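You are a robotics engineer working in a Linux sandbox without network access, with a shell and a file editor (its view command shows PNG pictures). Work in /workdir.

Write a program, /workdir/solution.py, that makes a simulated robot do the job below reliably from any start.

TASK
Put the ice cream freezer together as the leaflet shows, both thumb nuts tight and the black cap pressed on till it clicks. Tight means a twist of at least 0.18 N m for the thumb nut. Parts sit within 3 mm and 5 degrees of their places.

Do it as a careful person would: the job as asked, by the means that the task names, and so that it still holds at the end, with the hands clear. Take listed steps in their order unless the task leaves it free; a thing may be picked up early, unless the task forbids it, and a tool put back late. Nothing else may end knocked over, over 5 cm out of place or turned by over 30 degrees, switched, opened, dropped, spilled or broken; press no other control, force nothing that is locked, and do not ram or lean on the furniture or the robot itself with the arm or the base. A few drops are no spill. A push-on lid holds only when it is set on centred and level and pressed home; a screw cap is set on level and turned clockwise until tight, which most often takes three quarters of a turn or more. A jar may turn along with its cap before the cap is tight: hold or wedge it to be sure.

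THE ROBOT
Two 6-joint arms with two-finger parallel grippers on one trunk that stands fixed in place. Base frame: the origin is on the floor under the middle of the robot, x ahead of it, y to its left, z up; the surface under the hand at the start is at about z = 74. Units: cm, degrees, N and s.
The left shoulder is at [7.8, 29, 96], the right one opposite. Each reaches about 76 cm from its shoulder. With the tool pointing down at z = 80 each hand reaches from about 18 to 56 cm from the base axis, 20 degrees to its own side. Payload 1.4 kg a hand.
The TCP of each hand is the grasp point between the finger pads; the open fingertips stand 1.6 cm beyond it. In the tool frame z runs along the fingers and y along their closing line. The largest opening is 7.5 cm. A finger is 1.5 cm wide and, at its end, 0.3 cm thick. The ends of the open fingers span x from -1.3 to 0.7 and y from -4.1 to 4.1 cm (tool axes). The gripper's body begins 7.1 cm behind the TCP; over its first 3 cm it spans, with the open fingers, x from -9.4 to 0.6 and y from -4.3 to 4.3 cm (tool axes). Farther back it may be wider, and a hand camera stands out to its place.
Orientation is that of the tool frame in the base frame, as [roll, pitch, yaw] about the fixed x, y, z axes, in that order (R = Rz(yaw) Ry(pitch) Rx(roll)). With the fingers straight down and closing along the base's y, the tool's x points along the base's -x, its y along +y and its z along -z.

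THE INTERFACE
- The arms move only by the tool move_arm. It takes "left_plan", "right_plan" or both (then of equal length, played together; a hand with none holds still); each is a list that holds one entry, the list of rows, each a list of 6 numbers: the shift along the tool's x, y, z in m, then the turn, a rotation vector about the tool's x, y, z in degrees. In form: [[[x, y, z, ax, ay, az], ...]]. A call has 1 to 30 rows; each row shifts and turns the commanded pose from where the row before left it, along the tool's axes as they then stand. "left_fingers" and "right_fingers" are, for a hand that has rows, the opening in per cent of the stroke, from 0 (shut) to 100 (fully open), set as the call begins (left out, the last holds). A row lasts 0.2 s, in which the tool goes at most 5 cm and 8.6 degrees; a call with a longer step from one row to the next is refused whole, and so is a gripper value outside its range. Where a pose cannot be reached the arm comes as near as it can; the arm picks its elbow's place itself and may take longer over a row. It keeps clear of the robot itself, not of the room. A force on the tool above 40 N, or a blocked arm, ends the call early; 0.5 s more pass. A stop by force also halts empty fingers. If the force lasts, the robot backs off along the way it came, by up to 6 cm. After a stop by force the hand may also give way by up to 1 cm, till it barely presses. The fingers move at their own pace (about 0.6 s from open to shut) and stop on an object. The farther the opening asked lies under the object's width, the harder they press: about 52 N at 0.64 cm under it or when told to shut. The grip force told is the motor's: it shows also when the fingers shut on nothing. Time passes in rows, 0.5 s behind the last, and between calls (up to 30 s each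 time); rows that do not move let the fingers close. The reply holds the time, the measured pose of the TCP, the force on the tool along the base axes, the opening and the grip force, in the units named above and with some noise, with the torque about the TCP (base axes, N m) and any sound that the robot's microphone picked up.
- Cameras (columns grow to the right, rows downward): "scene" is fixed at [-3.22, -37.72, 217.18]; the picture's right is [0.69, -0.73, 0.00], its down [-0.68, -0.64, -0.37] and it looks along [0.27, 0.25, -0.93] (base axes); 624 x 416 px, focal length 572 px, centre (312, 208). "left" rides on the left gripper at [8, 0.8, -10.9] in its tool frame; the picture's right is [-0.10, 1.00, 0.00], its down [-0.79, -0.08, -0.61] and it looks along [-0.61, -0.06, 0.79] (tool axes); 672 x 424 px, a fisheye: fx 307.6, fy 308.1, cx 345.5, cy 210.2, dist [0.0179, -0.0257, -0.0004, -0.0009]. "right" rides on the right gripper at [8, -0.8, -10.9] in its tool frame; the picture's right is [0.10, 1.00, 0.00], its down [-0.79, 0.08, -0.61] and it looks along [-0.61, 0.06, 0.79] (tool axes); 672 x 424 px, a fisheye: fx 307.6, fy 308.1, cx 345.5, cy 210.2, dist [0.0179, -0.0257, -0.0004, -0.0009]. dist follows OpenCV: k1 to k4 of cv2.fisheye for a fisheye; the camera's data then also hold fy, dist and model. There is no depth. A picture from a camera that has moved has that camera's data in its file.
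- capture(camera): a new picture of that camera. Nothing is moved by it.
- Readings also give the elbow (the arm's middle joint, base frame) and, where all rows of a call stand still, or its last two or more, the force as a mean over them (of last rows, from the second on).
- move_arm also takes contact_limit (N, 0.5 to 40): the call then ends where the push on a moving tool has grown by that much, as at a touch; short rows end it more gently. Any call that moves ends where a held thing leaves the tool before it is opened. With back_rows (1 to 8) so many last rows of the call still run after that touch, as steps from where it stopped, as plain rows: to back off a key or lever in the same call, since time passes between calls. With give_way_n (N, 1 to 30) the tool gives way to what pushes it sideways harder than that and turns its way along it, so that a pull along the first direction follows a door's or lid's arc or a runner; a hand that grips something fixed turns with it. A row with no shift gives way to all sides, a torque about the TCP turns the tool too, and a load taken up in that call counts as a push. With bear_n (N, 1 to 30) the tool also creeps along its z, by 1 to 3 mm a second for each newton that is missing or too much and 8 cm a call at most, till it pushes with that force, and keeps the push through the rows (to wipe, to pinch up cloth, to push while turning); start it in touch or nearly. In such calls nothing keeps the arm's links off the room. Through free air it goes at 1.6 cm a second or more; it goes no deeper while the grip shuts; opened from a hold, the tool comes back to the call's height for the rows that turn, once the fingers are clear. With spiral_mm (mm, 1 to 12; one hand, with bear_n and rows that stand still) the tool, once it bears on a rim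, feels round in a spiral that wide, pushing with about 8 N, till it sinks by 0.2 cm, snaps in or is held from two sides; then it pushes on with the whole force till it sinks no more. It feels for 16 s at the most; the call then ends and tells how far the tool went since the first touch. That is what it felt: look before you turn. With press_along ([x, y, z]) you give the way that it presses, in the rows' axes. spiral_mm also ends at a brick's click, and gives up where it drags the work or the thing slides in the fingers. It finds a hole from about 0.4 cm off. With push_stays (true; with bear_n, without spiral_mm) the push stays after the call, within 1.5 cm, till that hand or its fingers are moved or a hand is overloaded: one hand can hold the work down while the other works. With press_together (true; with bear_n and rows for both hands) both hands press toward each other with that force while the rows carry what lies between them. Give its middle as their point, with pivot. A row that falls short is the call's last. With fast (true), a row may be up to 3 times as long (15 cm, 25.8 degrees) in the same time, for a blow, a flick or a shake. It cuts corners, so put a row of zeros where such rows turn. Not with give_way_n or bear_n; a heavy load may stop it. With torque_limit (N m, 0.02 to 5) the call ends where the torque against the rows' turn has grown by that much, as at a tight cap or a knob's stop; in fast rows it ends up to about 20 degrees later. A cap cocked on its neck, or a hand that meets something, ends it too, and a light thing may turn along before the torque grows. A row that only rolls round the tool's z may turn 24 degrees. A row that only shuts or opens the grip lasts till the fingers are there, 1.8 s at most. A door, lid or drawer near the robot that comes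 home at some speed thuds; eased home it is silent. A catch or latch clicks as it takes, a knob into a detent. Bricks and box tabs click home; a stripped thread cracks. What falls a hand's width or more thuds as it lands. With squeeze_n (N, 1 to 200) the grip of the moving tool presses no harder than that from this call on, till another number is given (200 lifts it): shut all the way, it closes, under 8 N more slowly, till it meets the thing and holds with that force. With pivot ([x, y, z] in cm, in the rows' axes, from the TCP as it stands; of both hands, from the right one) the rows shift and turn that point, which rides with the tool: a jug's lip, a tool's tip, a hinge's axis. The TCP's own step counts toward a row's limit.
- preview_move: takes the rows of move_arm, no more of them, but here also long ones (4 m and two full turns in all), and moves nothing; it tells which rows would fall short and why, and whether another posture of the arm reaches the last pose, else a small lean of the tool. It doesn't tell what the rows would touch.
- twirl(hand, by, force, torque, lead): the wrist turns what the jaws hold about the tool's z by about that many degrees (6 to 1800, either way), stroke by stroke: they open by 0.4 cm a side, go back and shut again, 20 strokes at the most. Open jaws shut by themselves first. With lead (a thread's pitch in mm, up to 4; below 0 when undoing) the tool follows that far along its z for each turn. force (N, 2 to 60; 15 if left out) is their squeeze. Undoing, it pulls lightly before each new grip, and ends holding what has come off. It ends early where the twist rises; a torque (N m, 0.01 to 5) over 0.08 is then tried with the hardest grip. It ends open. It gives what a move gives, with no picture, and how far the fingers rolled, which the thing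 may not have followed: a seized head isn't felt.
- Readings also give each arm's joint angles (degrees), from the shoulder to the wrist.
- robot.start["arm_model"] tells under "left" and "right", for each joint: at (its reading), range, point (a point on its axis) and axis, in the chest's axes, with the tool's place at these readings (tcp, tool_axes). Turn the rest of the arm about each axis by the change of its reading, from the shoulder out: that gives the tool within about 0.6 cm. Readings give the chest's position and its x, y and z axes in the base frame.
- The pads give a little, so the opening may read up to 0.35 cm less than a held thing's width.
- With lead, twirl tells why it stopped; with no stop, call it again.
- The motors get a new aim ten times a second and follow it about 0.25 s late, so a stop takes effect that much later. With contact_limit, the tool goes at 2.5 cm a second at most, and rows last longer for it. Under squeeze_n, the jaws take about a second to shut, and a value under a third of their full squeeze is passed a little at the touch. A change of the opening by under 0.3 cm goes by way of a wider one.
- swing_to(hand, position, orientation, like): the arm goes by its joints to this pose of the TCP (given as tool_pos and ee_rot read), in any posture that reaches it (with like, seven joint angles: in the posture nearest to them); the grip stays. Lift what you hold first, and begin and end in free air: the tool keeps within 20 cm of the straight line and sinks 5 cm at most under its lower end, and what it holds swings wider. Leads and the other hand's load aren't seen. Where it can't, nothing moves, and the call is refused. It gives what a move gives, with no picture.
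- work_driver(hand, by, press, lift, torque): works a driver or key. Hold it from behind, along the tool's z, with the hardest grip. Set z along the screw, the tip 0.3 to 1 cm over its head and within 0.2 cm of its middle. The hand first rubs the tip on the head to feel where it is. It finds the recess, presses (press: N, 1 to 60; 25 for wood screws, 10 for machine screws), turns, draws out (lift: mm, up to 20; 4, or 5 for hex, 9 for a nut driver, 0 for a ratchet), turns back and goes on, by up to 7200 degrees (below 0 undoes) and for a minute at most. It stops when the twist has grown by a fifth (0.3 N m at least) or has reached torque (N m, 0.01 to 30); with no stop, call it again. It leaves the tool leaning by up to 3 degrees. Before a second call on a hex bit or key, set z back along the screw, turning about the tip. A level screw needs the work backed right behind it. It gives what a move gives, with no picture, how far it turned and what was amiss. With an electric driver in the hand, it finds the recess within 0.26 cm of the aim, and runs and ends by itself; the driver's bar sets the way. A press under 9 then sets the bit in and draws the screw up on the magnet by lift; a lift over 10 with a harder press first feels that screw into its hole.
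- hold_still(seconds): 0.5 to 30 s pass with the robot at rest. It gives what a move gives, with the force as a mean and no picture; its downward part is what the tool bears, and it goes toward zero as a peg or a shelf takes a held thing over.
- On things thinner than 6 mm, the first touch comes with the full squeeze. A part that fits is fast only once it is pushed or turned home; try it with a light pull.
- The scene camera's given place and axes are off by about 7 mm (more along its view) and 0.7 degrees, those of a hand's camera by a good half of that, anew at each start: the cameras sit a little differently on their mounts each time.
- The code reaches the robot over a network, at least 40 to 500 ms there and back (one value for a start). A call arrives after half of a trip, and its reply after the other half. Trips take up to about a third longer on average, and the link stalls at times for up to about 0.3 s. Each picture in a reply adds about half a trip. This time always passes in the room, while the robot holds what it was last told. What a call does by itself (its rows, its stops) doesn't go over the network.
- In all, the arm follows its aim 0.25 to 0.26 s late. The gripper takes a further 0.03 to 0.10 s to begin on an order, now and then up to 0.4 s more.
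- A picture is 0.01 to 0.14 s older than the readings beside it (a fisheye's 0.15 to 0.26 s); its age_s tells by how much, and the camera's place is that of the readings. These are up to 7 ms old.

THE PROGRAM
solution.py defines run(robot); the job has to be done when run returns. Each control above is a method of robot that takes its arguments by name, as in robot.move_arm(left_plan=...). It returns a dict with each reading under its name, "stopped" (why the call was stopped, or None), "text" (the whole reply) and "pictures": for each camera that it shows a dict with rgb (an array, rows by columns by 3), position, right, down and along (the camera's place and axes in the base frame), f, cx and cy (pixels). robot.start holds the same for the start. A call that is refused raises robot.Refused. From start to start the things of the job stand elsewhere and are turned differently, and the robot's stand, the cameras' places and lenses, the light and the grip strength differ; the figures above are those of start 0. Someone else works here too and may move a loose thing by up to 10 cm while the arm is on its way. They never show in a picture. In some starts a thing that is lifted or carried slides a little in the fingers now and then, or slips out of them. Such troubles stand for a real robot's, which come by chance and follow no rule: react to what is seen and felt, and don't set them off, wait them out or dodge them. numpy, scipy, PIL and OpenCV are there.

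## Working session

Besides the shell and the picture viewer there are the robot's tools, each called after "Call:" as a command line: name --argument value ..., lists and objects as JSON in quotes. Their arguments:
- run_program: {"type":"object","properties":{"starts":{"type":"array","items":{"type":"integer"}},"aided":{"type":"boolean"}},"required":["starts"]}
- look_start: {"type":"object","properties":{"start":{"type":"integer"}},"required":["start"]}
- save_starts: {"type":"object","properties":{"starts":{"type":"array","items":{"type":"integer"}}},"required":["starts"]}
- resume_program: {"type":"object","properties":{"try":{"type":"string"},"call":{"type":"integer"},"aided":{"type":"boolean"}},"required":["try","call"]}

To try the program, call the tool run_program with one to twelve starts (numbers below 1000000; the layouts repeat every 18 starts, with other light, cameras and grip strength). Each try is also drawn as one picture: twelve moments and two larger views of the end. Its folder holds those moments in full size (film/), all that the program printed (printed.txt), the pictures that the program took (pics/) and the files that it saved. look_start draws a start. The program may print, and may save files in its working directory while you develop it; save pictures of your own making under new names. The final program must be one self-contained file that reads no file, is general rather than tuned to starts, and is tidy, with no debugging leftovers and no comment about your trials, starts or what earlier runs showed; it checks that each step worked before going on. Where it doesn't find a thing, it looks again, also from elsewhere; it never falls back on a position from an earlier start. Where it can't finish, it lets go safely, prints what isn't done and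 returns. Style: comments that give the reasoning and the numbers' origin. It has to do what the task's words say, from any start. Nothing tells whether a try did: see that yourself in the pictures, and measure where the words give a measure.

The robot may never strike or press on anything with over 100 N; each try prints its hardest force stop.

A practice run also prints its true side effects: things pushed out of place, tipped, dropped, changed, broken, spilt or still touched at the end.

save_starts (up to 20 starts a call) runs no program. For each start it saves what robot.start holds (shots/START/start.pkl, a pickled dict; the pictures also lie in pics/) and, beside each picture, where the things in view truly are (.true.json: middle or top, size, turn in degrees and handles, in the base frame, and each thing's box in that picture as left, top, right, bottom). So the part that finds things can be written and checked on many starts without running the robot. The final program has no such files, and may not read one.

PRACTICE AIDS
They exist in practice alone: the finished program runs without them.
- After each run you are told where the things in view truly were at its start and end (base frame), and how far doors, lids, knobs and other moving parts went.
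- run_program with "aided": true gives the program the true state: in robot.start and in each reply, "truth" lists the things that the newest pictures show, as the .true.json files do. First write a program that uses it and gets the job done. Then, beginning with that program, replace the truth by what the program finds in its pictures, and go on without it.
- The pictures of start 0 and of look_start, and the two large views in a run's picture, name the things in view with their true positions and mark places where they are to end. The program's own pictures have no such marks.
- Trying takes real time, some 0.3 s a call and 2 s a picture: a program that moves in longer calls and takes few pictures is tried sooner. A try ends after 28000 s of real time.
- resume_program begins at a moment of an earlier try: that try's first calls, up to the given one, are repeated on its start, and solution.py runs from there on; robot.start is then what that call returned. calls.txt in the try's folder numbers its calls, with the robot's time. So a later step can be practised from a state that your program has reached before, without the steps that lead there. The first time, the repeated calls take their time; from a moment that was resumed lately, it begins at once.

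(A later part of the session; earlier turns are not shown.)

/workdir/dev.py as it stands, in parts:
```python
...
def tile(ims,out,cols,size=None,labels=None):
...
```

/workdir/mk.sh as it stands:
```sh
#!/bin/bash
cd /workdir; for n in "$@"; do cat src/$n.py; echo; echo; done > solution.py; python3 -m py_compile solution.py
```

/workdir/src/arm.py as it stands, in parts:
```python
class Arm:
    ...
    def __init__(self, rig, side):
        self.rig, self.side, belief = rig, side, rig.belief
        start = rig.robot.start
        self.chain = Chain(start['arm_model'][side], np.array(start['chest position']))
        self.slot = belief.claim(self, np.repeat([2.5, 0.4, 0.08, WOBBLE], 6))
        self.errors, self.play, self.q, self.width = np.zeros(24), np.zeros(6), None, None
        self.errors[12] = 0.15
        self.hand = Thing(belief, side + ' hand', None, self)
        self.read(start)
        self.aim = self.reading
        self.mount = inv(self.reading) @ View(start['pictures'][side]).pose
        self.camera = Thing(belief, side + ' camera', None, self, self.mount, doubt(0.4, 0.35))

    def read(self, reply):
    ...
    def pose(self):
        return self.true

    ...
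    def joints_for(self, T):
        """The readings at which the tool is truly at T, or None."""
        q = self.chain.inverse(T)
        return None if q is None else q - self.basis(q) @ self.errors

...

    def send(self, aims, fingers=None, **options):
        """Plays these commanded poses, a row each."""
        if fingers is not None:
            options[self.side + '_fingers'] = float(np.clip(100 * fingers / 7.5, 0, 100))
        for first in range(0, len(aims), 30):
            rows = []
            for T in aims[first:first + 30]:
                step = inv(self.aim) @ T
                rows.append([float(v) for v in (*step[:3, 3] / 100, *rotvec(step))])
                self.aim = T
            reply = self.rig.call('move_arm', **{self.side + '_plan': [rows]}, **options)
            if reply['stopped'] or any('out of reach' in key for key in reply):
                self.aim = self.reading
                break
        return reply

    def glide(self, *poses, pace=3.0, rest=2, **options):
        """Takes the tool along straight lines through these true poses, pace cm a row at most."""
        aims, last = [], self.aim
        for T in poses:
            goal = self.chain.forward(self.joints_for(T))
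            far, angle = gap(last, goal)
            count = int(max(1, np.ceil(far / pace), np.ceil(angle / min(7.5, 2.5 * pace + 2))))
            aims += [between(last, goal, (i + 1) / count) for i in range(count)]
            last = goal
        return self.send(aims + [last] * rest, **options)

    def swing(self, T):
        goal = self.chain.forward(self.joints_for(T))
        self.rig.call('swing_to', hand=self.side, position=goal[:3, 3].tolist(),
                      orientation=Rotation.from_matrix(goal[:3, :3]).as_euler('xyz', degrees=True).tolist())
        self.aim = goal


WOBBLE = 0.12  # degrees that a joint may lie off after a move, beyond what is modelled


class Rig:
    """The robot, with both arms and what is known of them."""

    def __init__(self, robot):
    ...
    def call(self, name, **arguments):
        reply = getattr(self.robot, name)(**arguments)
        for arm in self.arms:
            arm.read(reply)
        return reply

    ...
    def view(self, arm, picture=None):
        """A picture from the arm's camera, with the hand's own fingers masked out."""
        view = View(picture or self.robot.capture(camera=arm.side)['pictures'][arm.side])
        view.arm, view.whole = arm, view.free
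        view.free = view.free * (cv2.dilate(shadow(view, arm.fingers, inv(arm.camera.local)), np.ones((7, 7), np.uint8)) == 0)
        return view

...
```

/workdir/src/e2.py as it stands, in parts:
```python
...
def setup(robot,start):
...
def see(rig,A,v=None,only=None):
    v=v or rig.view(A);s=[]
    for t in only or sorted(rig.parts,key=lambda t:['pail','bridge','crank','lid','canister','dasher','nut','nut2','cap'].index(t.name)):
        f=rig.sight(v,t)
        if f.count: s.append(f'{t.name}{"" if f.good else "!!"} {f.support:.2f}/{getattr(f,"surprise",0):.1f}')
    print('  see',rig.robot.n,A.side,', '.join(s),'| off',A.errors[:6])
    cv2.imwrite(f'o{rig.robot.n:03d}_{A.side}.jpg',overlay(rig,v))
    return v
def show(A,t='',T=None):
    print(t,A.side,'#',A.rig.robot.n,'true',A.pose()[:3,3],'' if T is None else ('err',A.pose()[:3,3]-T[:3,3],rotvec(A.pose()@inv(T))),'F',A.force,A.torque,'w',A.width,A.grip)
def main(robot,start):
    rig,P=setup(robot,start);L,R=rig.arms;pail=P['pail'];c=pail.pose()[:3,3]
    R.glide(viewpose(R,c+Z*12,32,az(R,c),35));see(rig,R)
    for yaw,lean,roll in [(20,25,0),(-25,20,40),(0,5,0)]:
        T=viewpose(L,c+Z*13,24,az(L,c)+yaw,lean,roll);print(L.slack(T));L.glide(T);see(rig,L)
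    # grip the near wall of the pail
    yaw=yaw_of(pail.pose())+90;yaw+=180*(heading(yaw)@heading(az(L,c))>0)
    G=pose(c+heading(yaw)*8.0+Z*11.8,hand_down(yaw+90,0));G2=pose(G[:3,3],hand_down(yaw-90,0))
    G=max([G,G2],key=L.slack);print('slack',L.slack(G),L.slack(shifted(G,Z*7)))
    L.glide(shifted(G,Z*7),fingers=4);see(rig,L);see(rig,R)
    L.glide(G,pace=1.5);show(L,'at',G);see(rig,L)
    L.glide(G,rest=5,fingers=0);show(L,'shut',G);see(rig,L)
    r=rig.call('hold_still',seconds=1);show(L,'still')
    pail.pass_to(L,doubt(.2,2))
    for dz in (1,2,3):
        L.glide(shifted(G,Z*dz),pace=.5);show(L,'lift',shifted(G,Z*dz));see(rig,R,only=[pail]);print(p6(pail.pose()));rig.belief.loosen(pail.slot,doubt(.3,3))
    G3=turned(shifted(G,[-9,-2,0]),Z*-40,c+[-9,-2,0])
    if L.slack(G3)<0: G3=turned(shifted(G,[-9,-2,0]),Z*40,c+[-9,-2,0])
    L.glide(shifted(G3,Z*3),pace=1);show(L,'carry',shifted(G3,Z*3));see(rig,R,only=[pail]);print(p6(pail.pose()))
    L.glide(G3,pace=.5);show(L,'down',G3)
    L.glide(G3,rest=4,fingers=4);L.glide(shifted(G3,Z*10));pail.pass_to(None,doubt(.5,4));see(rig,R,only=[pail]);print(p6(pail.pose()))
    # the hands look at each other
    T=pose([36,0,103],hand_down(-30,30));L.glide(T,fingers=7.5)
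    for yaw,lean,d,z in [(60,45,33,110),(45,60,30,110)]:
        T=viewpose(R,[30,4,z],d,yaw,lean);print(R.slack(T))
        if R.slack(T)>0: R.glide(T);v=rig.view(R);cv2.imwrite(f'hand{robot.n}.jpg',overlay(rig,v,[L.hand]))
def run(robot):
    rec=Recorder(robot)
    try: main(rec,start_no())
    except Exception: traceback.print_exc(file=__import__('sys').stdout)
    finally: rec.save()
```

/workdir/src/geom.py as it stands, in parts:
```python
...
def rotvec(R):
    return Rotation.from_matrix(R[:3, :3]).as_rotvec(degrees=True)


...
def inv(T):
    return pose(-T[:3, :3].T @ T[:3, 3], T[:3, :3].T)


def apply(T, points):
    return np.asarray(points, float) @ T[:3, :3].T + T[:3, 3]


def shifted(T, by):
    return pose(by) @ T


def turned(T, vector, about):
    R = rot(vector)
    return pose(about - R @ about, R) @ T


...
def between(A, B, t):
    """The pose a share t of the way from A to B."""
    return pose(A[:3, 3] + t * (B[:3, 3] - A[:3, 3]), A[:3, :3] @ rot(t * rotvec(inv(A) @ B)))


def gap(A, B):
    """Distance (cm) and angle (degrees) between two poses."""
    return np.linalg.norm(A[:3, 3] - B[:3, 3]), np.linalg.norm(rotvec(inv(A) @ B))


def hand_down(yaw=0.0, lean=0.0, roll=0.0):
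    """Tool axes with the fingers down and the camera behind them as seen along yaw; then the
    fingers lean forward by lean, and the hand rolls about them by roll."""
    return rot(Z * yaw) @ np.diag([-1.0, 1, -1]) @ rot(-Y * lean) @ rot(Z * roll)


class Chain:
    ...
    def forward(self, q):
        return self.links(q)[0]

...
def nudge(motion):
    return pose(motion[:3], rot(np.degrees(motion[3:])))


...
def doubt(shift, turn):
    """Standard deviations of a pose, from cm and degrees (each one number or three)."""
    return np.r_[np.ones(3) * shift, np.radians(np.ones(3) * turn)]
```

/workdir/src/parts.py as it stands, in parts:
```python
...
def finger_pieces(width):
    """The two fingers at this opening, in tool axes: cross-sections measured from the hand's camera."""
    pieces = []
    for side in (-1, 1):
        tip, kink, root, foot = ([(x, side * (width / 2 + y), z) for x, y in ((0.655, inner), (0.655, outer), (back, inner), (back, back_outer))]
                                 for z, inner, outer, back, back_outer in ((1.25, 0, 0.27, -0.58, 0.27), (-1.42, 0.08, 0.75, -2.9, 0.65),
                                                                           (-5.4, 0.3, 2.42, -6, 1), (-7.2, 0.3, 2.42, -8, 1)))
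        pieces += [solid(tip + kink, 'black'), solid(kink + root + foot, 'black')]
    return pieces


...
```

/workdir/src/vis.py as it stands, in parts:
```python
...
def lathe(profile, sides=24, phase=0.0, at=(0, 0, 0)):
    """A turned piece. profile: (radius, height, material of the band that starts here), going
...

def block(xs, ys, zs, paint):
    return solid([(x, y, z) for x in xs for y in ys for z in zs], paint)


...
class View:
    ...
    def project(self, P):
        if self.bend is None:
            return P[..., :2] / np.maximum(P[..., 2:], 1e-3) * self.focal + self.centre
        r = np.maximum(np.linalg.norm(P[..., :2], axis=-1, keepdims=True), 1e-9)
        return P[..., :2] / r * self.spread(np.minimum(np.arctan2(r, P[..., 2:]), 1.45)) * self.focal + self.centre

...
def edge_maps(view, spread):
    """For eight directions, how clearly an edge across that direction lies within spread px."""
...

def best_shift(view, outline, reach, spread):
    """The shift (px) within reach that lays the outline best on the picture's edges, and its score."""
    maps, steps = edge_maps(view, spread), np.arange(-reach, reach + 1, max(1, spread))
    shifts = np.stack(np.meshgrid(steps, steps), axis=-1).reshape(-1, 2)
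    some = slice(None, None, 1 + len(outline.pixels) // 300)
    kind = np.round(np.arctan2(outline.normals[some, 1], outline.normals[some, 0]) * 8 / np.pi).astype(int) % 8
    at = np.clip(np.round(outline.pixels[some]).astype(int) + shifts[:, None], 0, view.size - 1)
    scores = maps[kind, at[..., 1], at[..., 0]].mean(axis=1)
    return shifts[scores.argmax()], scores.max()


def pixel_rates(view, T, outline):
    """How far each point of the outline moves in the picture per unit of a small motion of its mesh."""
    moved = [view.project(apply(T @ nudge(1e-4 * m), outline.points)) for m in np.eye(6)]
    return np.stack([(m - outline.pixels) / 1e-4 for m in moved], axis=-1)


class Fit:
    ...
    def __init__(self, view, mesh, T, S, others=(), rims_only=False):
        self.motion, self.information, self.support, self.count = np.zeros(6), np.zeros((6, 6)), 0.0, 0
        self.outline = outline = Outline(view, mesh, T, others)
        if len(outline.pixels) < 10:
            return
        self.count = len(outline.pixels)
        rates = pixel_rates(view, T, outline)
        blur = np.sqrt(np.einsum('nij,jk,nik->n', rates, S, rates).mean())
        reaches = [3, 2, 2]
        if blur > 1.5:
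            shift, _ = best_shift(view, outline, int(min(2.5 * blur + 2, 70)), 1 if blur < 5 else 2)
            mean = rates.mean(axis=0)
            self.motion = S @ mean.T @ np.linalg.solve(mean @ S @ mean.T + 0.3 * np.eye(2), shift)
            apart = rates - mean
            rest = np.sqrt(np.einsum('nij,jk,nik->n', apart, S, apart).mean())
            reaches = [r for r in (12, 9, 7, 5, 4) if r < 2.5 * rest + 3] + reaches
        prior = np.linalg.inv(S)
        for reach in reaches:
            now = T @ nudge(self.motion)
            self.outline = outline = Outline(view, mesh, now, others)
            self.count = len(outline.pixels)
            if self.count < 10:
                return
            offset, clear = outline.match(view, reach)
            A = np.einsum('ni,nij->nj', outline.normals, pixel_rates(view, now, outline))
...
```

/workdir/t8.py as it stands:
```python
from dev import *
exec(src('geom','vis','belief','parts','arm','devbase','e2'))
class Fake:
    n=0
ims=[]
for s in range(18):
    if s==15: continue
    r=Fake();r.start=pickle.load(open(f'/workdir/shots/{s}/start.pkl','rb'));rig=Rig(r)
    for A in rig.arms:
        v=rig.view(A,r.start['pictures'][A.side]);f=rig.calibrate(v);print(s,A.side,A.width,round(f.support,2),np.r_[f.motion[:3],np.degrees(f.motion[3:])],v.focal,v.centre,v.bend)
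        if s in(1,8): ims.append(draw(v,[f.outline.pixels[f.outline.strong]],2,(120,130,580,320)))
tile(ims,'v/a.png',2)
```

View /workdir/v/a.png

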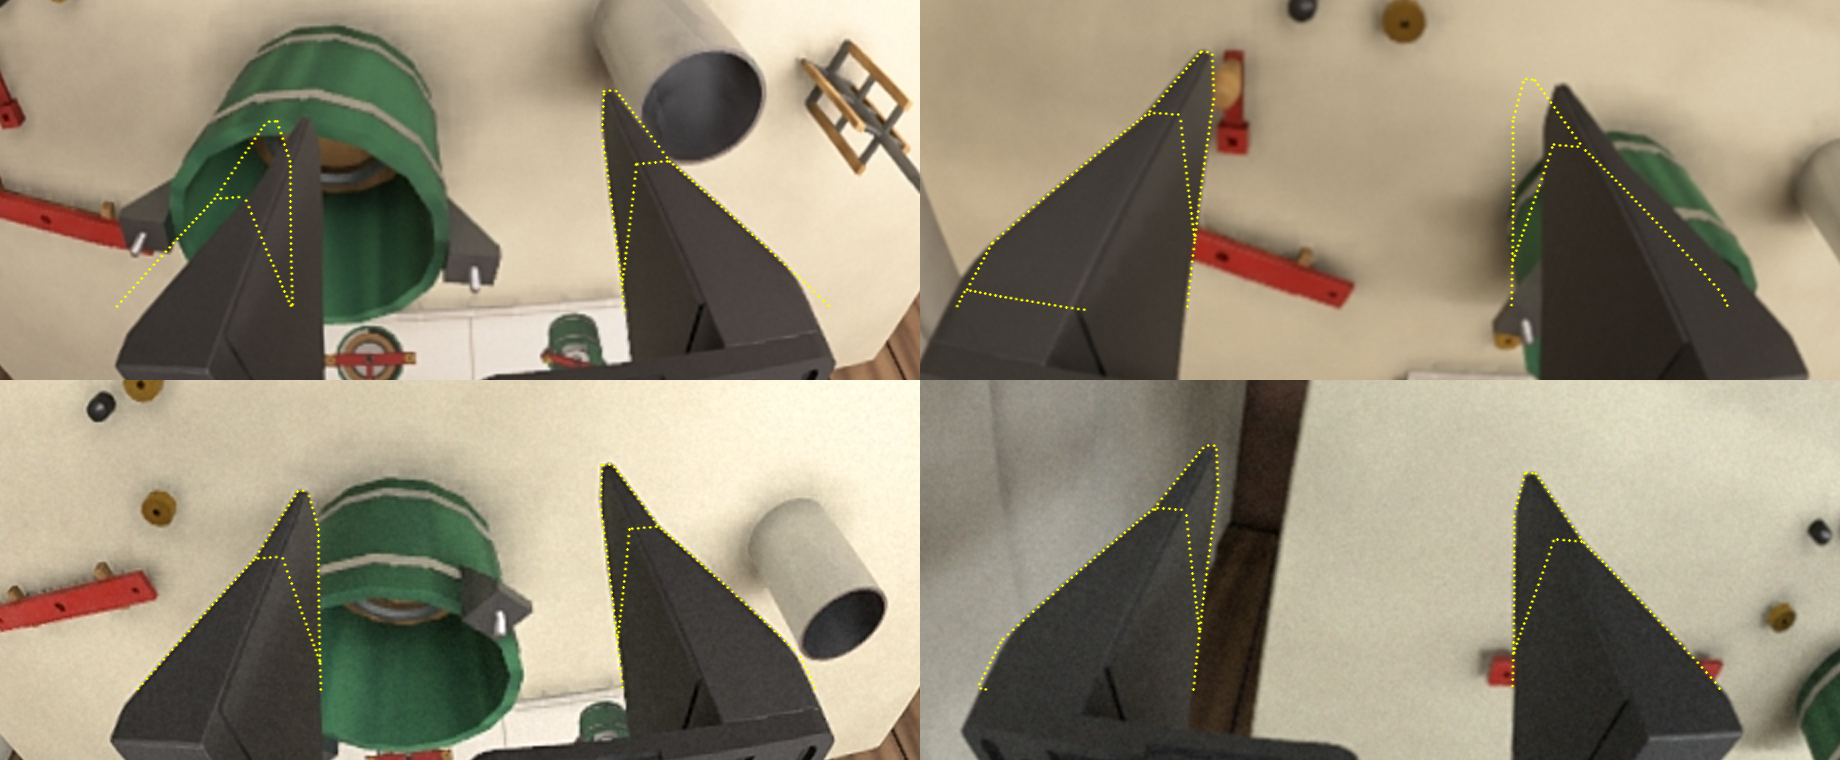

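```bash
cd /workdir && python3 - <<'E'
s=open('/workdir/src/vis.py').read()
s=s.replace('''def block(xs''','''def loft(sections, paint):
    """The piece that runs through these cross-sections of four corners each."""
    points, faces = np.vstack(sections), []
    quads = [(3, 2, 1, 0), tuple(range(len(points) - 4, len(points)))]
    quads += [(j + i, j + (i + 1) % 4, j + 4 + (i + 1) % 4, j + 4 + i) for j in range(0, len(points) - 4, 4) for i in range(4)]
    for a, b, c, d in quads:
        hollow = np.cross(points[b] - points[a], points[c] - points[a]) @ (points[d] - points[a]) > 0
        faces += [(a, b, d), (b, c, d)] if hollow else [(a, b, c), (a, c, d)]
    return points, np.array(faces), [paint] * len(faces)


def block(xs''')
a=s.index('def best_shift');b=s.index('def pixel_rates')
s=s[:a]+'''def edge_scores(view, pixels, normals, spread):
    """How well each set of outline points (last axes: point, xy) lies on the picture's edges."""
    kind = np.round(np.arctan2(normals[..., 1], normals[..., 0]) * 8 / np.pi).astype(int) % 8
    at = np.clip(np.round(pixels).astype(int), 0, view.size - 1)
    return edge_maps(view, spread)[kind, at[..., 1], at[..., 0]].mean(axis=-1)


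def best_start(view, T, outline, S):
    """Tries the outline at every shift in the picture that the covariance S allows, and with each of
    the two likeliest changes of its shape. Gives the best as a motion, and the px still in doubt."""
    some = slice(None, None, 1 + len(outline.pixels) // 150)
    root = np.linalg.cholesky(S)
    rates = pixel_rates(view, T, outline)[some] @ root
    mean = rates.mean(axis=0)
    sway = mean @ mean.T + 0.3 * np.eye(2)
    to_shift = mean.T @ np.linalg.inv(sway)
    still = np.eye(6) - to_shift @ mean
    sizes, ways = np.linalg.svd((rates @ still).reshape(-1, 6) / np.sqrt(len(rates)), full_matrices=False)[1:]
    blur = np.sqrt(np.trace(sway))
    if blur < 1.6 and sizes[0] < 1:
        return np.zeros(6), 0
    spread = 1 if blur < 5 else 2
    reach = np.minimum(3 * np.sqrt(np.diag(sway)) + 1, 80) // spread
    shifts = spread * np.stack(np.meshgrid(*(np.arange(-r, r + 1) for r in reach)), axis=-1).reshape(-1, 2)
    steps = [np.linspace(-2.4, 2.4, 2 * min(n, 4) + 1) if n else [0] for n in (0.8 * sizes[:2]).astype(int)]
    best = (-np.inf, None)
    for a in steps[0]:
        for b in steps[1]:
            change = still @ (a * ways[0] + b * ways[1])
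            pixels = view.project(apply(T @ nudge(root @ change), outline.points[some]))
            motions = change + shifts @ to_shift.T
            scores = edge_scores(view, pixels + shifts[:, None], outline.normals[some], spread) - 0.008 * np.sum(motions**2, axis=1)
            if scores.max() > best[0]:
                best = scores.max(), motions[scores.argmax()]
    return root @ best[1], np.linalg.norm(np.r_[np.minimum(sizes[:2], 1.5), sizes[2:]]) + spread / 2


'''+s[b:]
a=s.index('        rates = pixel_rates(view, T, outline)\n        blur');b=s.index('        prior = np.linalg.inv(S)')
s=s[:a]+'''        self.motion, rest = best_start(view, T, outline, S)
        reaches = [r for r in (9, 7, 5, 4) if r < 2.5 * rest + 1] + [3, 2, 2]
'''+s[b:]
open('/workdir/src/vis.py','w').write(s)
s=open('/workdir/src/parts.py').read()
a=s.index('    pieces = []\n    for side');b=s.index('PALM =')
s=s[:a]+'''    sections = ((-7.2, 0.3, 2.42, -8, 1), (-5.4, 0.3, 2.42, -6, 1), (-1.42, 0.08, 0.75, -2.9, 0.65), (1.25, 0, 0.27, -0.58, 0.27))
    return [loft([[(x, side * (width / 2 + y), z) for x, y in ((0.655, inner), (0.655, outer), (back, back_outer), (back, inner))[::side]]
                  for z, inner, outer, back, back_outer in sections], 'black') for side in (-1, 1)]


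'''+s[b:]
open('/workdir/src/parts.py','w').write(s)
E
sed -i 's/self.mount, doubt(0.4, 0.35))/self.mount, doubt(0.5, 0.35))/' src/arm.py; time python3 t8.py | cut -c1-60 | paste - -
```

```text
0 left 7.5 0.97 [-0.24  0.05  0.1  -0.25 -0.05  0.3 ] [307.6	0 right 7.5 0.94 [-0.07  0.6   0.21  0.21  0.29  0.  ] [307.
1 left 7.5 0.96 [-1.08 -0.01  1.13  0.02 -0.14 -0.15] [307.6	1 right 7.5 0.92 [ 1.26  0.13 -0.74 -0.01  0.22  0.19] [307.
2 left 7.49 0.92 [ 0.18 -0.24 -0.32 -0.09  0.15  0.19] [307.	2 right 7.49 0.92 [ 0.01  0.17  0.17  0.1   0.11 -0.08] [307
3 left 7.49 1.0 [-0.22 -0.15  0.42  0.22  0.1   0.08] [307.6	3 right 7.49 0.88 [0.61 0.21 0.16 0.05 0.43 0.06] [307.6 308
4 left 7.5 0.96 [-0.09 -0.13 -0.47  0.14  0.15 -0.11] [307.6	4 right 7.5 0.94 [ 0.01 -0.39 -0.67  0.44 -0.24 -0.04] [307.
5 left 7.49 0.92 [-0.28  0.13  0.48 -0.26 -0.11  0.06] [307.	5 right 7.49 0.83 [ 0.69 -0.33  0.37  0.35  0.37 -0.08] [307
6 left 7.49 0.93 [-0.08  0.14  0.18  0.    0.2  -0.03] [307.	6 right 7.49 0.94 [ 0.3  -0.05 -0.61  0.29 -0.01 -0.06] [307
7 left 7.5 0.85 [ 0.8   0.08  0.05 -0.08  0.29 -0.07] [307.6	7 right 7.5 0.9 [-0.25  0.2   0.42  0.32 -0.09  0.01] [307.6
8 left 7.5 0.94 [-0.67 -0.    0.81 -0.1   0.26 -0.13] [307.6	8 right 7.5 0.93 [ 0.15 -0.18  0.43  0.07  0.1   0.15] [307.
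9 left 7.49 0.98 [-0.1   0.44 -0.34 -0.15  0.29 -0.06] [307.	9 right 7.49 0.94 [ 0.44 -0.45 -0.29  0.2  -0.04 -0.07] [307
10 left 7.5 0.95 [-0.38  0.13  0.54 -0.29  0.23  0.11] [307.	10 right 7.5 0.93 [-0.24 -0.08  0.58  0.44  0.07  0.13] [307
11 left 7.5 0.95 [ 0.23  0.   -0.38 -0.26  0.12  0.22] [307.	11 right 7.5 0.94 [-0.04 -0.45  0.47  0.31  0.1  -0.04] [307
12 left 7.49 0.94 [ 0.44  0.12 -0.69  0.02  0.26 -0.1 ] [307	12 right 7.49 0.9 [-0.4  -0.09  0.71  0.22  0.08  0.1 ] [307
13 left 7.5 0.96 [-0.11 -0.    0.07 -0.19 -0.01 -0.  ] [307.	13 right 7.5 0.95 [ 0.01 -0.37  0.15  0.01  0.17  0.06] [307
14 left 7.5 0.97 [-0.07  0.02  0.49  0.03  0.12 -0.  ] [307.	14 right 7.5 0.92 [-0.29 -0.37  0.74  0.31  0.19  0.02] [307
16 left 7.51 0.92 [ 0.08  0.06  0.43 -0.04  0.1  -0.14] [307	16 right 7.51 0.9 [ 0.65 -0.1  -0.    0.46  0.29  0.03] [307
17 left 7.5 0.9 [ 0.19 -0.01  0.12  0.06  0.02 -0.1 ] [307.6	17 right 7.5 0.95 [-0.04 -0.21  0.19  0.28  0.24  0.08] [307
real	0m3.867s
user	0m3.735s
sys	0m0.340s
```

```bash
cd /workdir && sed -i 's/self.mount, doubt(0.5, 0.35))/self.mount, doubt(0.6, 0.35))/' src/arm.py; ./mk.sh geom vis belief parts arm devbase e2
```

```text
(no output)
```

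Call:
run_program --starts '[2]' --aided true

```text
start 2: the program ran to its end; ended at 56 s after 33 calls; force stops 0; side effects: none; picture: runs/005_start2/film.png
truly, at the start (base frame, cm): freezer pail middle [45.0, 15.7, 81.9], turned 29.0 degrees; cream canister middle [48.0, 35.3, 79.6], turned -105.0 degrees; dasher middle [34.2, 34.9, 81.9], turned -85.0 degrees; canister lid middle [45.0, 51.9, 75.2], turned -102.0 degrees; bridge middle [50.8, -18.1, 75.7], turned -92.0 degrees; crank middle [59.0, -6.1, 76.5], turned 59.0 degrees; thumb nut middle [43.0, -13.9, 74.7], turned 65.0 degrees; thumb nut middle [35.9, -1.3, 74.7], turned -130.0 degrees; crank cap middle [43.7, -20.4, 74.9], turned -126.0 degrees; bridge rest middle [50.8, -18.1, 74.6], turned -92.0 degrees
truly, at the end (base frame, cm): freezer pail middle [45.9, 13.7, 81.9], turned 8.0 degrees; cream canister middle [48.0, 35.3, 79.6], turned -105.0 degrees; dasher middle [34.2, 34.9, 81.9], turned -85.0 degrees; canister lid middle [45.0, 51.9, 75.2], turned -102.0 degrees; bridge middle [50.8, -18.1, 75.7], turned -92.0 degrees; crank middle [59.0, -6.1, 76.5], turned 59.0 degrees; thumb nut middle [43.0, -13.9, 74.7], turned 65.0 degrees; thumb nut middle [35.9, -1.3, 74.7], turned -130.0 degrees; crank cap middle [43.7, -20.4, 74.9], turned -126.0 degrees; bridge rest middle [50.8, -18.1, 74.6], turned -92.0 degrees; leaflet middle [76.4, 24.7, 87.3], turned -86.0 degrees
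 canister 0.81/1.5, dasher 0.84/2.2 | off [ 1.11  1.44 -1.88  2.35  3.38 -2.58]
  see 11 right pail 0.90/1.0, crank 0.95/0.7, lid 0.70/1.3, canister 0.89/1.3, dasher 0.87/0.9 | off [-1.19  1.02 -0.84  1.75 -2.1  -2.99]
at left # 12 true [41.34 22.62 86.46] ('err', array([ 0.14, -0.11,  0.58]), array([-0.12, -0.65, -0.4 ])) F [ 0.8 -0.4  2.4] [ 0.01  0.06 -0.03] w 3.99 0.1
  see 13 left pail 0.79/2.9, bridge 0.93/0.5, crank 0.91/0.6, lid 0.66/1.1, canister 0.88/2.4, dasher 0.82/2.4 | off [ 1.19  1.57 -2.38  2.63  3.4  -2.53]
shut left # 14 true [41.13 22.78 86.49] ('err', array([-0.07,  0.05,  0.61]), array([-0.2 , -0.19, -3.39])) F [0.5 0.8 3.4] [-0.13 -0.37 -0.53] w 1.09 56.8
  see 15 left pail 0.74/2.9, bridge 0.92/1.3, crank 0.85/0.8, lid 0.69/1.2, canister 0.83/1.4, dasher 0.85/1.4 | off [ 1.19  1.53 -2.41  2.69  3.37 -2.64]
still left # 16 true [41.09 22.77 86.53]  F [1.6 0.3 2.4] [-0.1  -0.32 -0.45] w 1.09 57.9
lift left # 17 true [41.02 22.77 86.59] ('err', array([-0.18,  0.04, -0.29]), array([-0.27,  0.09, -3.73])) F [-4.2  0.6 -1.7] [-0.2  -0.7  -0.43] w 1.09 57.2
  see 18 right pail 0.91/1.2 | off [-1.24  1.02 -0.78  1.68 -2.13 -3.02]
[44.91 15.59 74.22 -0.14  0.03 30.29]
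lift left # 19 true [40.9  22.59 86.75] ('err', array([-0.3 , -0.14, -1.13]), array([-0.66,  0.37, -3.25])) F [-3.2 -0.1 -5.1] [-0.22 -0.58 -0.38] w 1.06 56.4
  see 20 right pail 0.91/0.6 | off [-1.24  1.02 -0.78  1.68 -2.13 -3.02]
[44.84 15.47 74.28  0.07  0.33 31.41]
lift left # 21 true [40.89 22.35 87.14] ('err', array([-0.31, -0.38, -1.74]), array([-1.15,  0.66, -2.6 ])) F [-3.9 -2.1 -8.5] [-0.28 -0.44 -0.38] w 1.02 56.9
  see 22 right pail 0.92/1.1 | off [-1.24  1.02 -0.77  1.68 -2.13 -3.02]
[44.74 15.32 74.5   1.29  0.97 32.83]
carry left # 23 true [42.69 20.83 88.05] ('err', array([ 5.08, -0.74, -0.83]), array([ -1.67, -10.61,   6.  ])) F [13.7 -2.4 -3.8] [-0.09 -0.03  0.7 ] w 1.02 56.4
  see 24 right pail 0.91/3.7 | off [-1.24  1.02 -0.78  1.68 -2.13 -3.02]
[ 45.8   13.44  75.6    2.13 -10.26   6.73]
down left # 25 true [43.99 20.98 87.32] ('err', array([ 6.38, -0.59,  1.43]), array([ -1.81, -14.43,   5.33])) F [12.8  0.   4.6] [-0.28  0.33  0.67] w 0.99 57.7
  see 28 right pail!! 0.23/1.8 | off [-1.24  1.02 -0.78  1.68 -2.13 -3.02]
[37.   14.03 82.25  3.39  1.56  0.8 ]
   # 29 move_arm None {'left hand out of reach, approached as far as the arm can': 'row 4 (row 4: the arm would meet the other arm; short by 1.8 cm and 3.0 degrees)'}
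5.927833818530203
35.118680173390324
```

View /workdir/runs/005_start2/film.png

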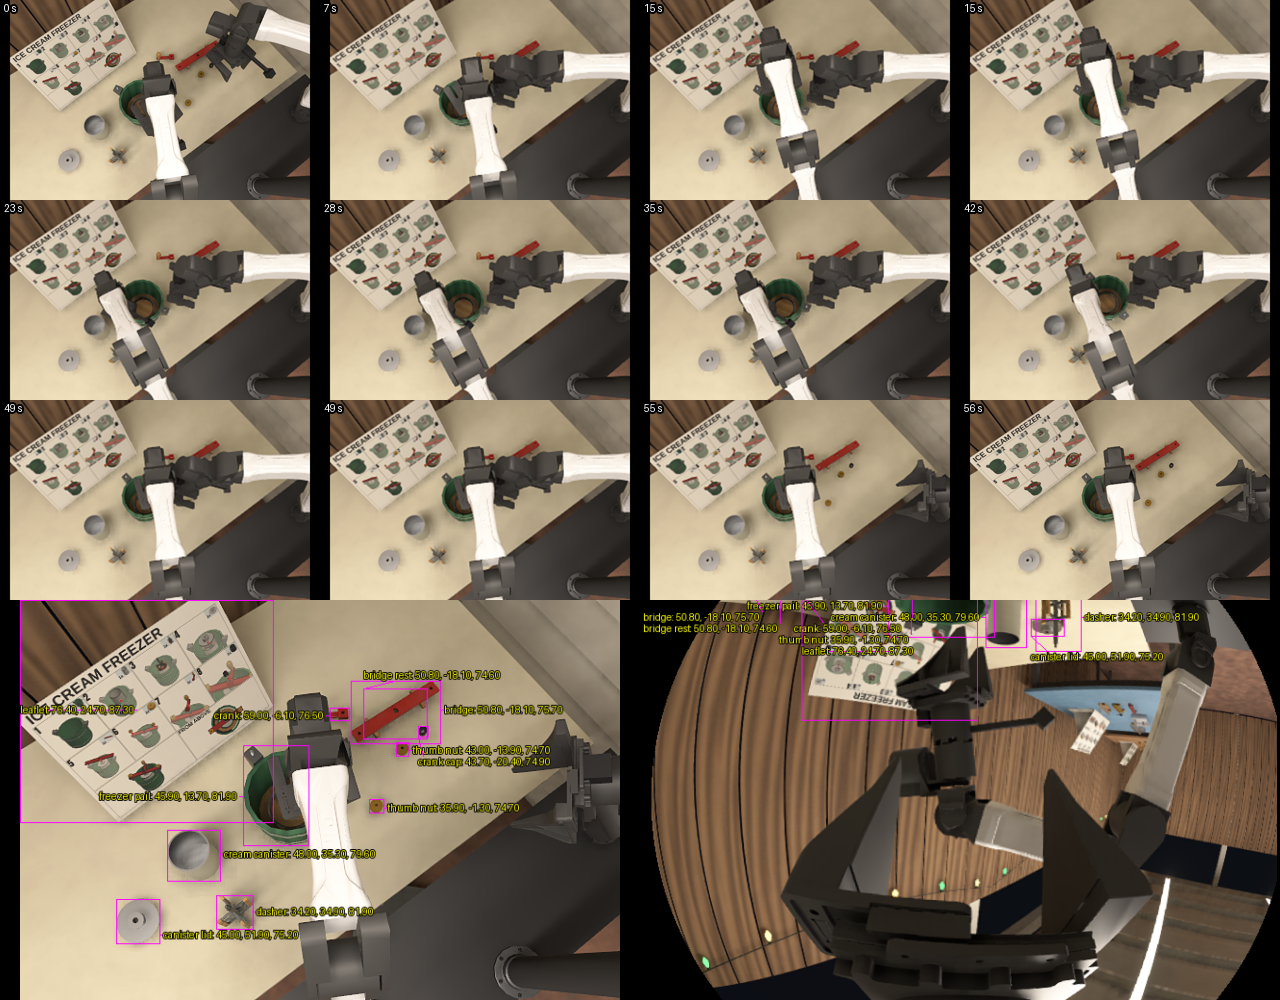

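```bash
cd /workdir; head -12 runs/005_start2/printed.txt; cat runs/005_start2/calls.txt | cut -c1-170 | tail -14; ls runs/005_start2
```

```text
left mount 0.9155224572996128 [ 0.25 -0.11  0.35 -0.15  0.05 -0.18]
  see 0 left pail 0.88/2.2, bridge 0.97/2.0, lid 0.63/2.6, canister 0.78/1.3, dasher 0.76/1.0, nut 0.69/0.6, nut2 0.64/0.4, cap 0.91/0.5 | off [ 0.63  2.31 -1.95  2.29  3.64 -2.84]
right mount 0.919136142412759 [-0.18  0.07 -0.14 -0.12  0.03  0.11]
  see 0 right pail 0.93/2.0, bridge 0.97/1.6, crank 0.91/0.8, lid 0.81/2.9, canister 0.89/1.9, dasher 0.81/2.2, nut 0.67/1.7, nut2 0.73/1.5, cap 0.96/2.3 | off [-1.2   1.31 -1.34  1.84 -1.95 -2.81]
  see 2 right pail 0.90/2.1, crank 0.94/0.8, lid 0.80/3.0, canister 0.90/1.5, dasher 0.87/1.7 | off [-1.31  1.23 -0.96  1.67 -2.17 -2.98]
37.957896861187535
  see 4 left pail 0.85/2.3, bridge 0.92/3.5, crank 0.89/0.4, lid 0.64/2.0, canister 0.86/1.7, dasher 0.88/0.8, nut 0.78/1.4, nut2 0.93/0.9, cap 0.97/0.6 | off [ 0.83  1.54 -1.4   2.11  3.76 -2.67]
33.313983288507686
  see 6 left pail 0.84/1.8, bridge 0.91/1.7, crank 0.84/0.8, nut 0.71/0.5, cap 0.87/0.5 | off [ 0.81  1.64 -1.46  2.2   3.48 -2.88]
5.333557139014573
  see 8 left pail 0.89/3.4, bridge 0.86/2.1, crank 0.91/1.0, lid 0.90/1.9, canister 0.67/2.3, nut 0.72/0.4, nut2 0.78/1.4, cap 0.94/0.4 | off [ 0.98  1.45 -1.38  2.13  3.48 -2.67]
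slack 33.9461531835241 19.463252202219962
20 32.7 s capture
21 34.9 s move_arm
22 35.4 s capture
23 38.9 s move_arm
24 39.3 s capture
25 42.3 s move_arm
26 44.2 s move_arm
27 46.3 s move_arm
28 46.8 s capture
29 49.0 s move_arm
30 52.6 s move_arm
31 53.0 s capture
32 55.1 s move_arm
33 55.5 s capture
calls.txt
film
film.png
hand31.jpg
hand33.jpg
log.pkl
o000_left.jpg
o000_right.jpg
o002_right.jpg
o004_left.jpg
o006_left.jpg
o008_left.jpg
o010_left.jpg
o011_right.jpg
o013_left.jpg
o015_left.jpg
o018_right.jpg
o020_right.jpg
o022_right.jpg
o024_right.jpg
o028_right.jpg
pics
printed.txt
solution.py
```

```bash
cd /workdir && cat > t9.py <<'E'
from dev import *
import cv2,numpy as np
R='runs/005_start2/'
a=cv2.imread(R+'hand31.jpg')[0:560,400:1150];b=cv2.imread(R+'hand33.jpg')[0:560,400:1150]
tile([cv2.resize(i,None,fx=1.3,fy=1.3) for i in (a,b)],'v/a.png',2)
E
python3 t9.py
```

```text
(no output)
```

View /workdir/v/a.png

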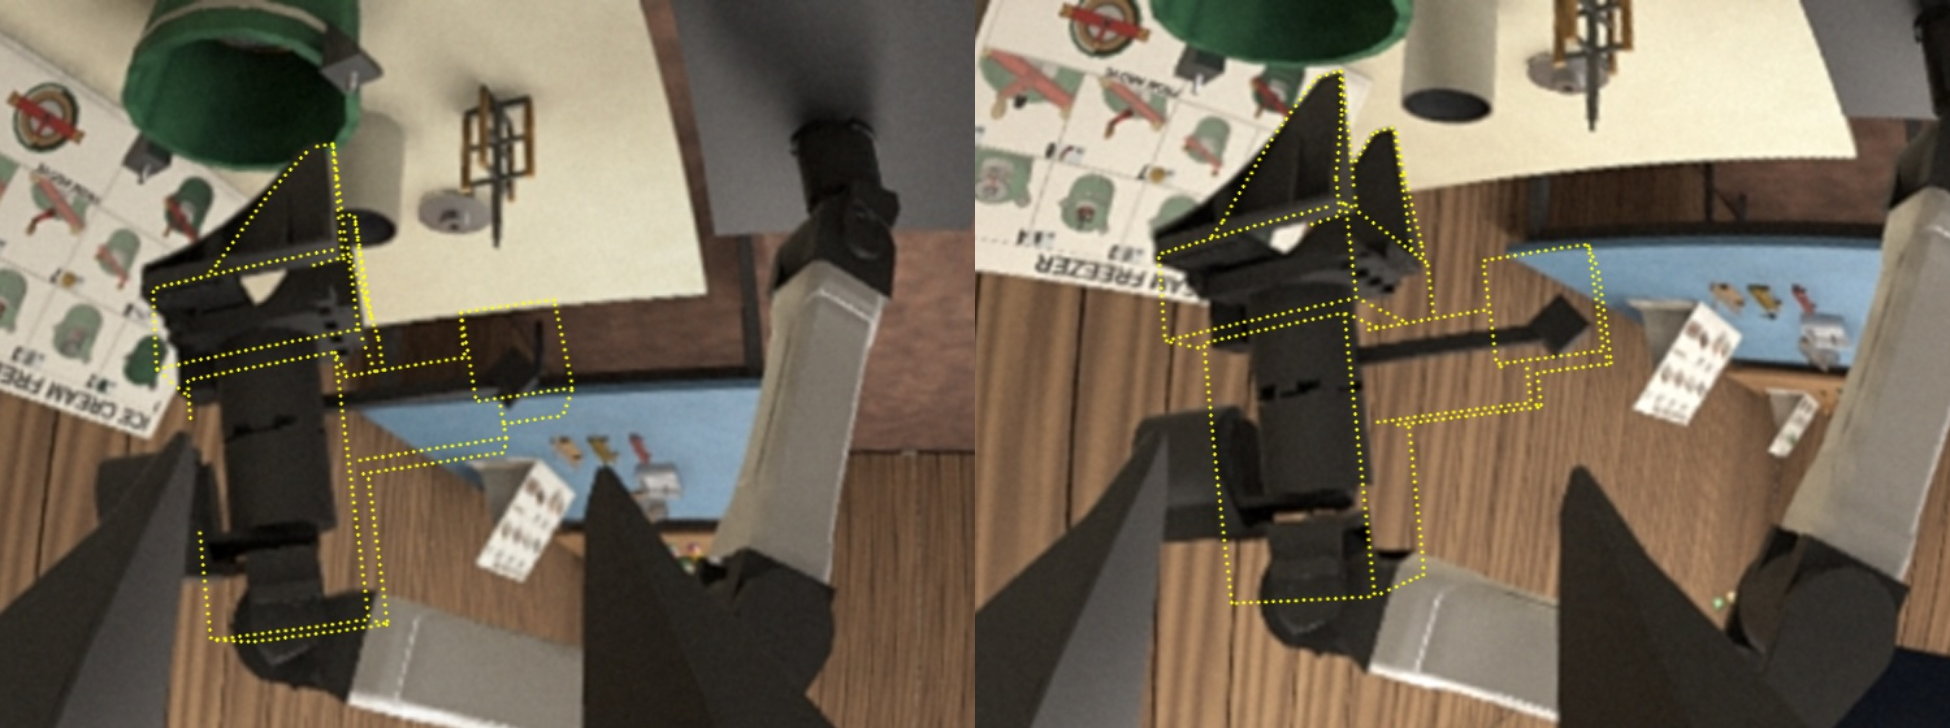

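```bash
cd /workdir && python3 - <<'E'
s=open('/workdir/src/parts.py').read()
a=s.index('    sections = ((');b=s.index('\n',a)
s=s[:a]+'    sections = ((-7.2, 0.3, 2.42, -9.2, 1), (-5.4, 0.3, 2.42, -6.4, 1), (-1.42, 0.08, 0.75, -2.9, 0.65), (1.25, 0, 0.27, -0.58, 0.27))'+s[b:]
a=s.index('PALM =')
s=s[:a]+'''PALM = block((-9.4, 0.7), (-5, 5), (-11, -6.6), 'black')
WRIST = [lathe([(0, -24, 'black'), (3.3, -24, 'black'), (3.3, -11, 'black'), (0, -11, 'black')], 8, at=(-4.4, 0, 0)),
         block((6.8, 10.4), (-2.2, 2.2), (-13.4, -9.9), 'black'), block((-1.5, 7), (-1.2, 1.2), (-12.6, -11.2), 'black')]
'''
open('/workdir/src/parts.py','w').write(s)
s=open('/workdir/src/arm.py').read()
a=s.index('    def send(');b=s.index('    def swing(')
s=s[:a]+'''    def send(self, aims, fingers=None, **options):
        """Plays these commanded poses, a row each, or more where the step is too long for one."""
        if fingers is not None:
            options[self.side + '_fingers'] = float(np.clip(100 * fingers / 7.5, 0, 100))
        rows = []
        for T in aims:
            far, angle = gap(self.aim, T)
            count, start = int(max(1, np.ceil(far / 4.8), np.ceil(angle / 8.4))), self.aim
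            for i in range(count):
                goal = between(start, T, (i + 1) / count)
                step, self.aim = inv(self.aim) @ goal, goal
                rows.append([float(v) for v in (*step[:3, 3] / 100, *rotvec(step))])
        for first in range(0, len(rows), 30):
            reply = self.rig.call('move_arm', **{self.side + '_plan': [rows[first:first + 30]]}, **options)
            if reply['stopped'] or any('out of reach' in key for key in reply):
                self.aim = self.reading
                break
        return reply

    def follow(self, path, rest=2, free=True, **options):
        """Takes the joints through these readings. Friction makes each joint trail its command by
        a dead band, so the command leads by that much in the way the joint goes. What is left
        over at the end of a free move (the load, a command that a stop has shifted) is learnt."""
        aims, last, way = [], self.q, self.way.copy()
        for q in path:
            way, last = np.clip(way + (q - last) / 0.12, -1, 1), q
            aims.append(self.chain.forward(q + self.bias + DEAD_BAND * way))
        reply = self.send(aims + aims[-1:] * rest, **options)
        self.way = way
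        if free and not reply['stopped']:
            self.bias = self.bias + 0.6 * np.clip(path[-1] - self.q, -1.5, 1.5) * np.abs(way)
        return reply

    def line(self, poses, pace):
        """The readings along straight lines through these true poses, pace cm apart at most."""
        path, last = [], self.pose()
        for T in poses:
            far, angle = gap(last, T)
            count = int(max(1, np.ceil(far / pace), np.ceil(angle / min(6, 2 * pace + 2))))
            path += [self.joints_for(between(last, T, (i + 1) / count)) for i in range(count)]
            last = T
        return path

    def glide(self, *poses, pace=3.0, **options):
        return self.follow(self.line(poses, pace), **options)

'''+s[b:]
s=s.replace("        self.aim = self.reading\n        self.mount","        self.aim, self.bias, self.way = self.reading, np.zeros(6), np.zeros(6)\n        self.mount")
s=s.replace("WOBBLE = 0.12","DEAD_BAND = np.array([0.19, 0.66, 0.38, 0.35, 0.3, 0.3])  # degrees, from slow sweeps of each joint\nWOBBLE = 0.12")
open('/workdir/src/arm.py','w').write(s)
s=open('/workdir/src/e2.py').read()
a=s.index('def main(');b=s.index('def run(')
open('/workdir/src/ecommon.py','w').write(s[:a]+s[b:])
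E
cat > src/e3.py <<'E'
def main(robot,start):
    rig,P=setup(robot,start);L,R=rig.arms;rng=np.random.default_rng(0)
    R.glide(pose([28,-30,98],hand_down(0,15)))
    def err(A,T): return f"{10*(A.pose()[:3,3]-T[:3,3])} {gap(A.pose(),T)[1]:.1f}"
    base=pose([44,12,95],hand_down(-25,20))
    for mode in ['plain','slow','dither']:
        for i in range(8):
            T=shifted(turned(base,Z*rng.uniform(-20,20),base[:3,3]),rng.uniform(-3,3,3)*[1,1,.3])
            L.glide(shifted(T,Z*2));out=[err(L,shifted(T,Z*2))]
            for k in range(4):
                if mode=='plain': L.glide(T,pace=1)
                elif mode=='slow': L.follow([L.q+(L.joints_for(T)-L.q)*s for s in (.3,.55,.75,.9,1)])
                else:
                    q=L.joints_for(T)
                    L.send([L.chain.forward(q+L.bias+DEAD_BAND*s) for s in (2,-2,1.7,-1.5,1.3,-1.1,.9,-.7,.4,0,0)]);L.bias=L.bias+.6*(q-L.q)
                out.append(err(L,T))
            print(mode,' | '.join(out),'bias',L.bias)
    # touch the table
    for lean in (0,30):
        T=pose([30,-28,77.5],hand_down(0,lean));R.glide(shifted(T,Z*8),fingers=2.5);see(rig,R);R.glide(T,pace=2);see(rig,R)
        for z in np.arange(76.6,74.3,-.3):
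            T[2,3]=z;R.glide(T,pace=1,free=False);show(R,f'z{z:.1f}',T)
        see(rig,R)
        R.glide(shifted(T,Z*3));show(R,'up',shifted(T,Z*3))
        a=R.aim;r=R.glide(shifted(T,-Z),pace=.5,contact_limit=4,free=False);show(R,'touch');print(r['text'][:300])
        R.send([R.aim]*3);show(R,'still')
        R.glide(shifted(T,Z*3));show(R,'up',shifted(T,Z*3));print(R.bias)
        r=R.glide(shifted(T,Z*1.8));r=R.send([R.aim]*8,bear_n=5);show(R,'bear');R.aim=R.reading
        R.send([R.aim]*3);show(R,'still')
        R.glide(shifted(T,Z*3));show(R,'up',shifted(T,Z*3));print(R.bias)
E
./mk.sh geom vis belief parts arm devbase ecommon e3
```

```text
(no output)
```

Call:
run_program --starts '[2]'

```text
start 2: the program ran to its end; ended at 330 s after 163 calls; force stops 0; side effects: none; picture: runs/006_start2/film.png
truly, at the start (base frame, cm): freezer pail middle [45.0, 15.7, 81.9], turned 29.0 degrees; cream canister middle [48.0, 35.3, 79.6], turned -105.0 degrees; dasher middle [34.2, 34.9, 81.9], turned -85.0 degrees; canister lid middle [45.0, 51.9, 75.2], turned -102.0 degrees; bridge middle [50.8, -18.1, 75.7], turned -92.0 degrees; crank middle [59.0, -6.1, 76.5], turned 59.0 degrees; thumb nut middle [43.0, -13.9, 74.7], turned 65.0 degrees; thumb nut middle [35.9, -1.3, 74.7], turned -130.0 degrees; crank cap middle [43.7, -20.4, 74.9], turned -126.0 degrees; bridge rest middle [50.8, -18.1, 74.6], turned -92.0 degrees
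truly, at the end (base frame, cm): freezer pail middle [45.0, 15.7, 81.9], turned 29.0 degrees; cream canister middle [48.0, 35.3, 79.6], turned -105.0 degrees; dasher middle [34.2, 34.9, 81.9], turned -85.0 degrees; canister lid middle [45.0, 51.9, 75.2], turned -102.0 degrees; bridge middle [50.8, -18.1, 75.7], turned -92.0 degrees; crank middle [59.0, -6.1, 76.5], turned 59.0 degrees; thumb nut middle [43.0, -13.9, 74.7], turned 65.0 degrees; thumb nut middle [35.9, -1.3, 74.7], turned -130.0 degrees; crank cap middle [43.7, -20.4, 74.9], turned -126.0 degrees; bridge rest middle [50.8, -18.1, 74.6], turned -92.0 degrees; leaflet middle [76.4, 24.7, 87.3], turned -86.0 degrees
ay([-0.19,  0.89, -0.07])) F [-0.4  0.   1.6] [-0.02  0.06 -0.02] w 2.51 0.2
  see 155 right pail 0.91/1.1, bridge 0.92/0.9, crank 0.81/1.3, nut 0.81/0.5, nut2 0.88/0.5, cap 1.00/1.0 | off [-0.75  1.28 -0.96  1.44 -1.84 -2.42]
   # 156 move_arm None {'right hand out of reach, approached as far as the arm can': "row 1 (row 1: the arm would meet the robot's body; short by 2.4 cm and 1.0 degrees)"}
up right # 156 true [ 29.56 -28.06  81.22] ('err', array([-0.44, -0.06,  3.72]), array([-0.13,  0.88, -0.02])) F [-1.3 -0.1  2.2] [ 0.    0.03 -0.02] w 2.51 0.0
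   # 157 move_arm None {'right hand out of reach, approached as far as the arm can': "row 1 (row 1: the arm would meet the robot's body; short by 1.9 cm and 2.0 degrees)"}
touch right # 157 true [ 29.56 -28.07  81.22]  F [-0.7 -0.7  2.6] [-0.02  0.07 -0.04] w 2.51 0.1
time: 322.6
left_tool_pos: [46.2, 14.26, 96.63]
left_ee_rot: [-176.6, 23.7, 139.1]
left_contact_force: [-1.2, -0.1, 1.2]
left_ft_torque: [0.01, 0.01, 0.02]
left_gripper_width: 7.49
left_gripper_force: 0.0
left_joint angles: [18.9, 25.0, 0.0, 77.3, 56.7, 78.1, -20.6]
left_elbow: [18.49, 25.69, 119.91
still right # 158 true [ 29.54 -28.07  81.21]  F [-1.3 -0.5  1.9] [-0.01  0.07 -0.08] w 2.51 0.0
   # 159 move_arm None {'right hand out of reach, approached as far as the arm can': "row 1 (row 1: the arm would meet the robot's body; short by 3.0 cm and 2.0 degrees)"}
up right # 159 true [ 29.53 -28.07  81.2 ] ('err', array([-0.47, -0.07,  3.7 ]), array([-0.13,  0.99,  0.08])) F [-1.  -0.2  2.5] [-0.03  0.04 -0.01] w 2.51 0.0
[ 0.21  1.62  2.1  -1.56 -0.12  0.05]
   # 160 move_arm None {'right hand out of reach, approached as far as the arm can': "row 1 (row 1: the arm would meet the robot's body; short by 4.3 cm and 2.0 degrees)"}
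   # 161 move_arm None {'right hand out of reach, approached as far as the arm can': "row 1 (row 1: the arm would meet the robot's body; short by 0.0 cm and 0.0 degrees)"}
bear right # 161 true [ 29.54 -28.02  81.12]  F [ 2.8 -1.2  1.3] [0.01 0.1  0.07] w 2.51 0.1
still right # 162 true [ 29.55 -28.05  81.11]  F [-0.2 -1.1  2.5] [-0.02  0.04 -0.02] w 2.51 0.0
   # 163 move_arm None {'right hand out of reach, approached as far as the arm can': "row 1 (row 1: the arm would meet the robot's body; short by 4.5 cm and 3.0 degrees)"}
up right # 163 true [ 29.54 -28.05  81.1 ] ('err', array([-0.46, -0.05,  3.6 ]), array([-0.1 ,  0.98, -0.17])) F [-0.1 -0.4  1.1] [0.01 0.05 0.03] w 2.51 0.2
[ 0.22  3.42  3.9  -3.36 -0.17  0.08]
```

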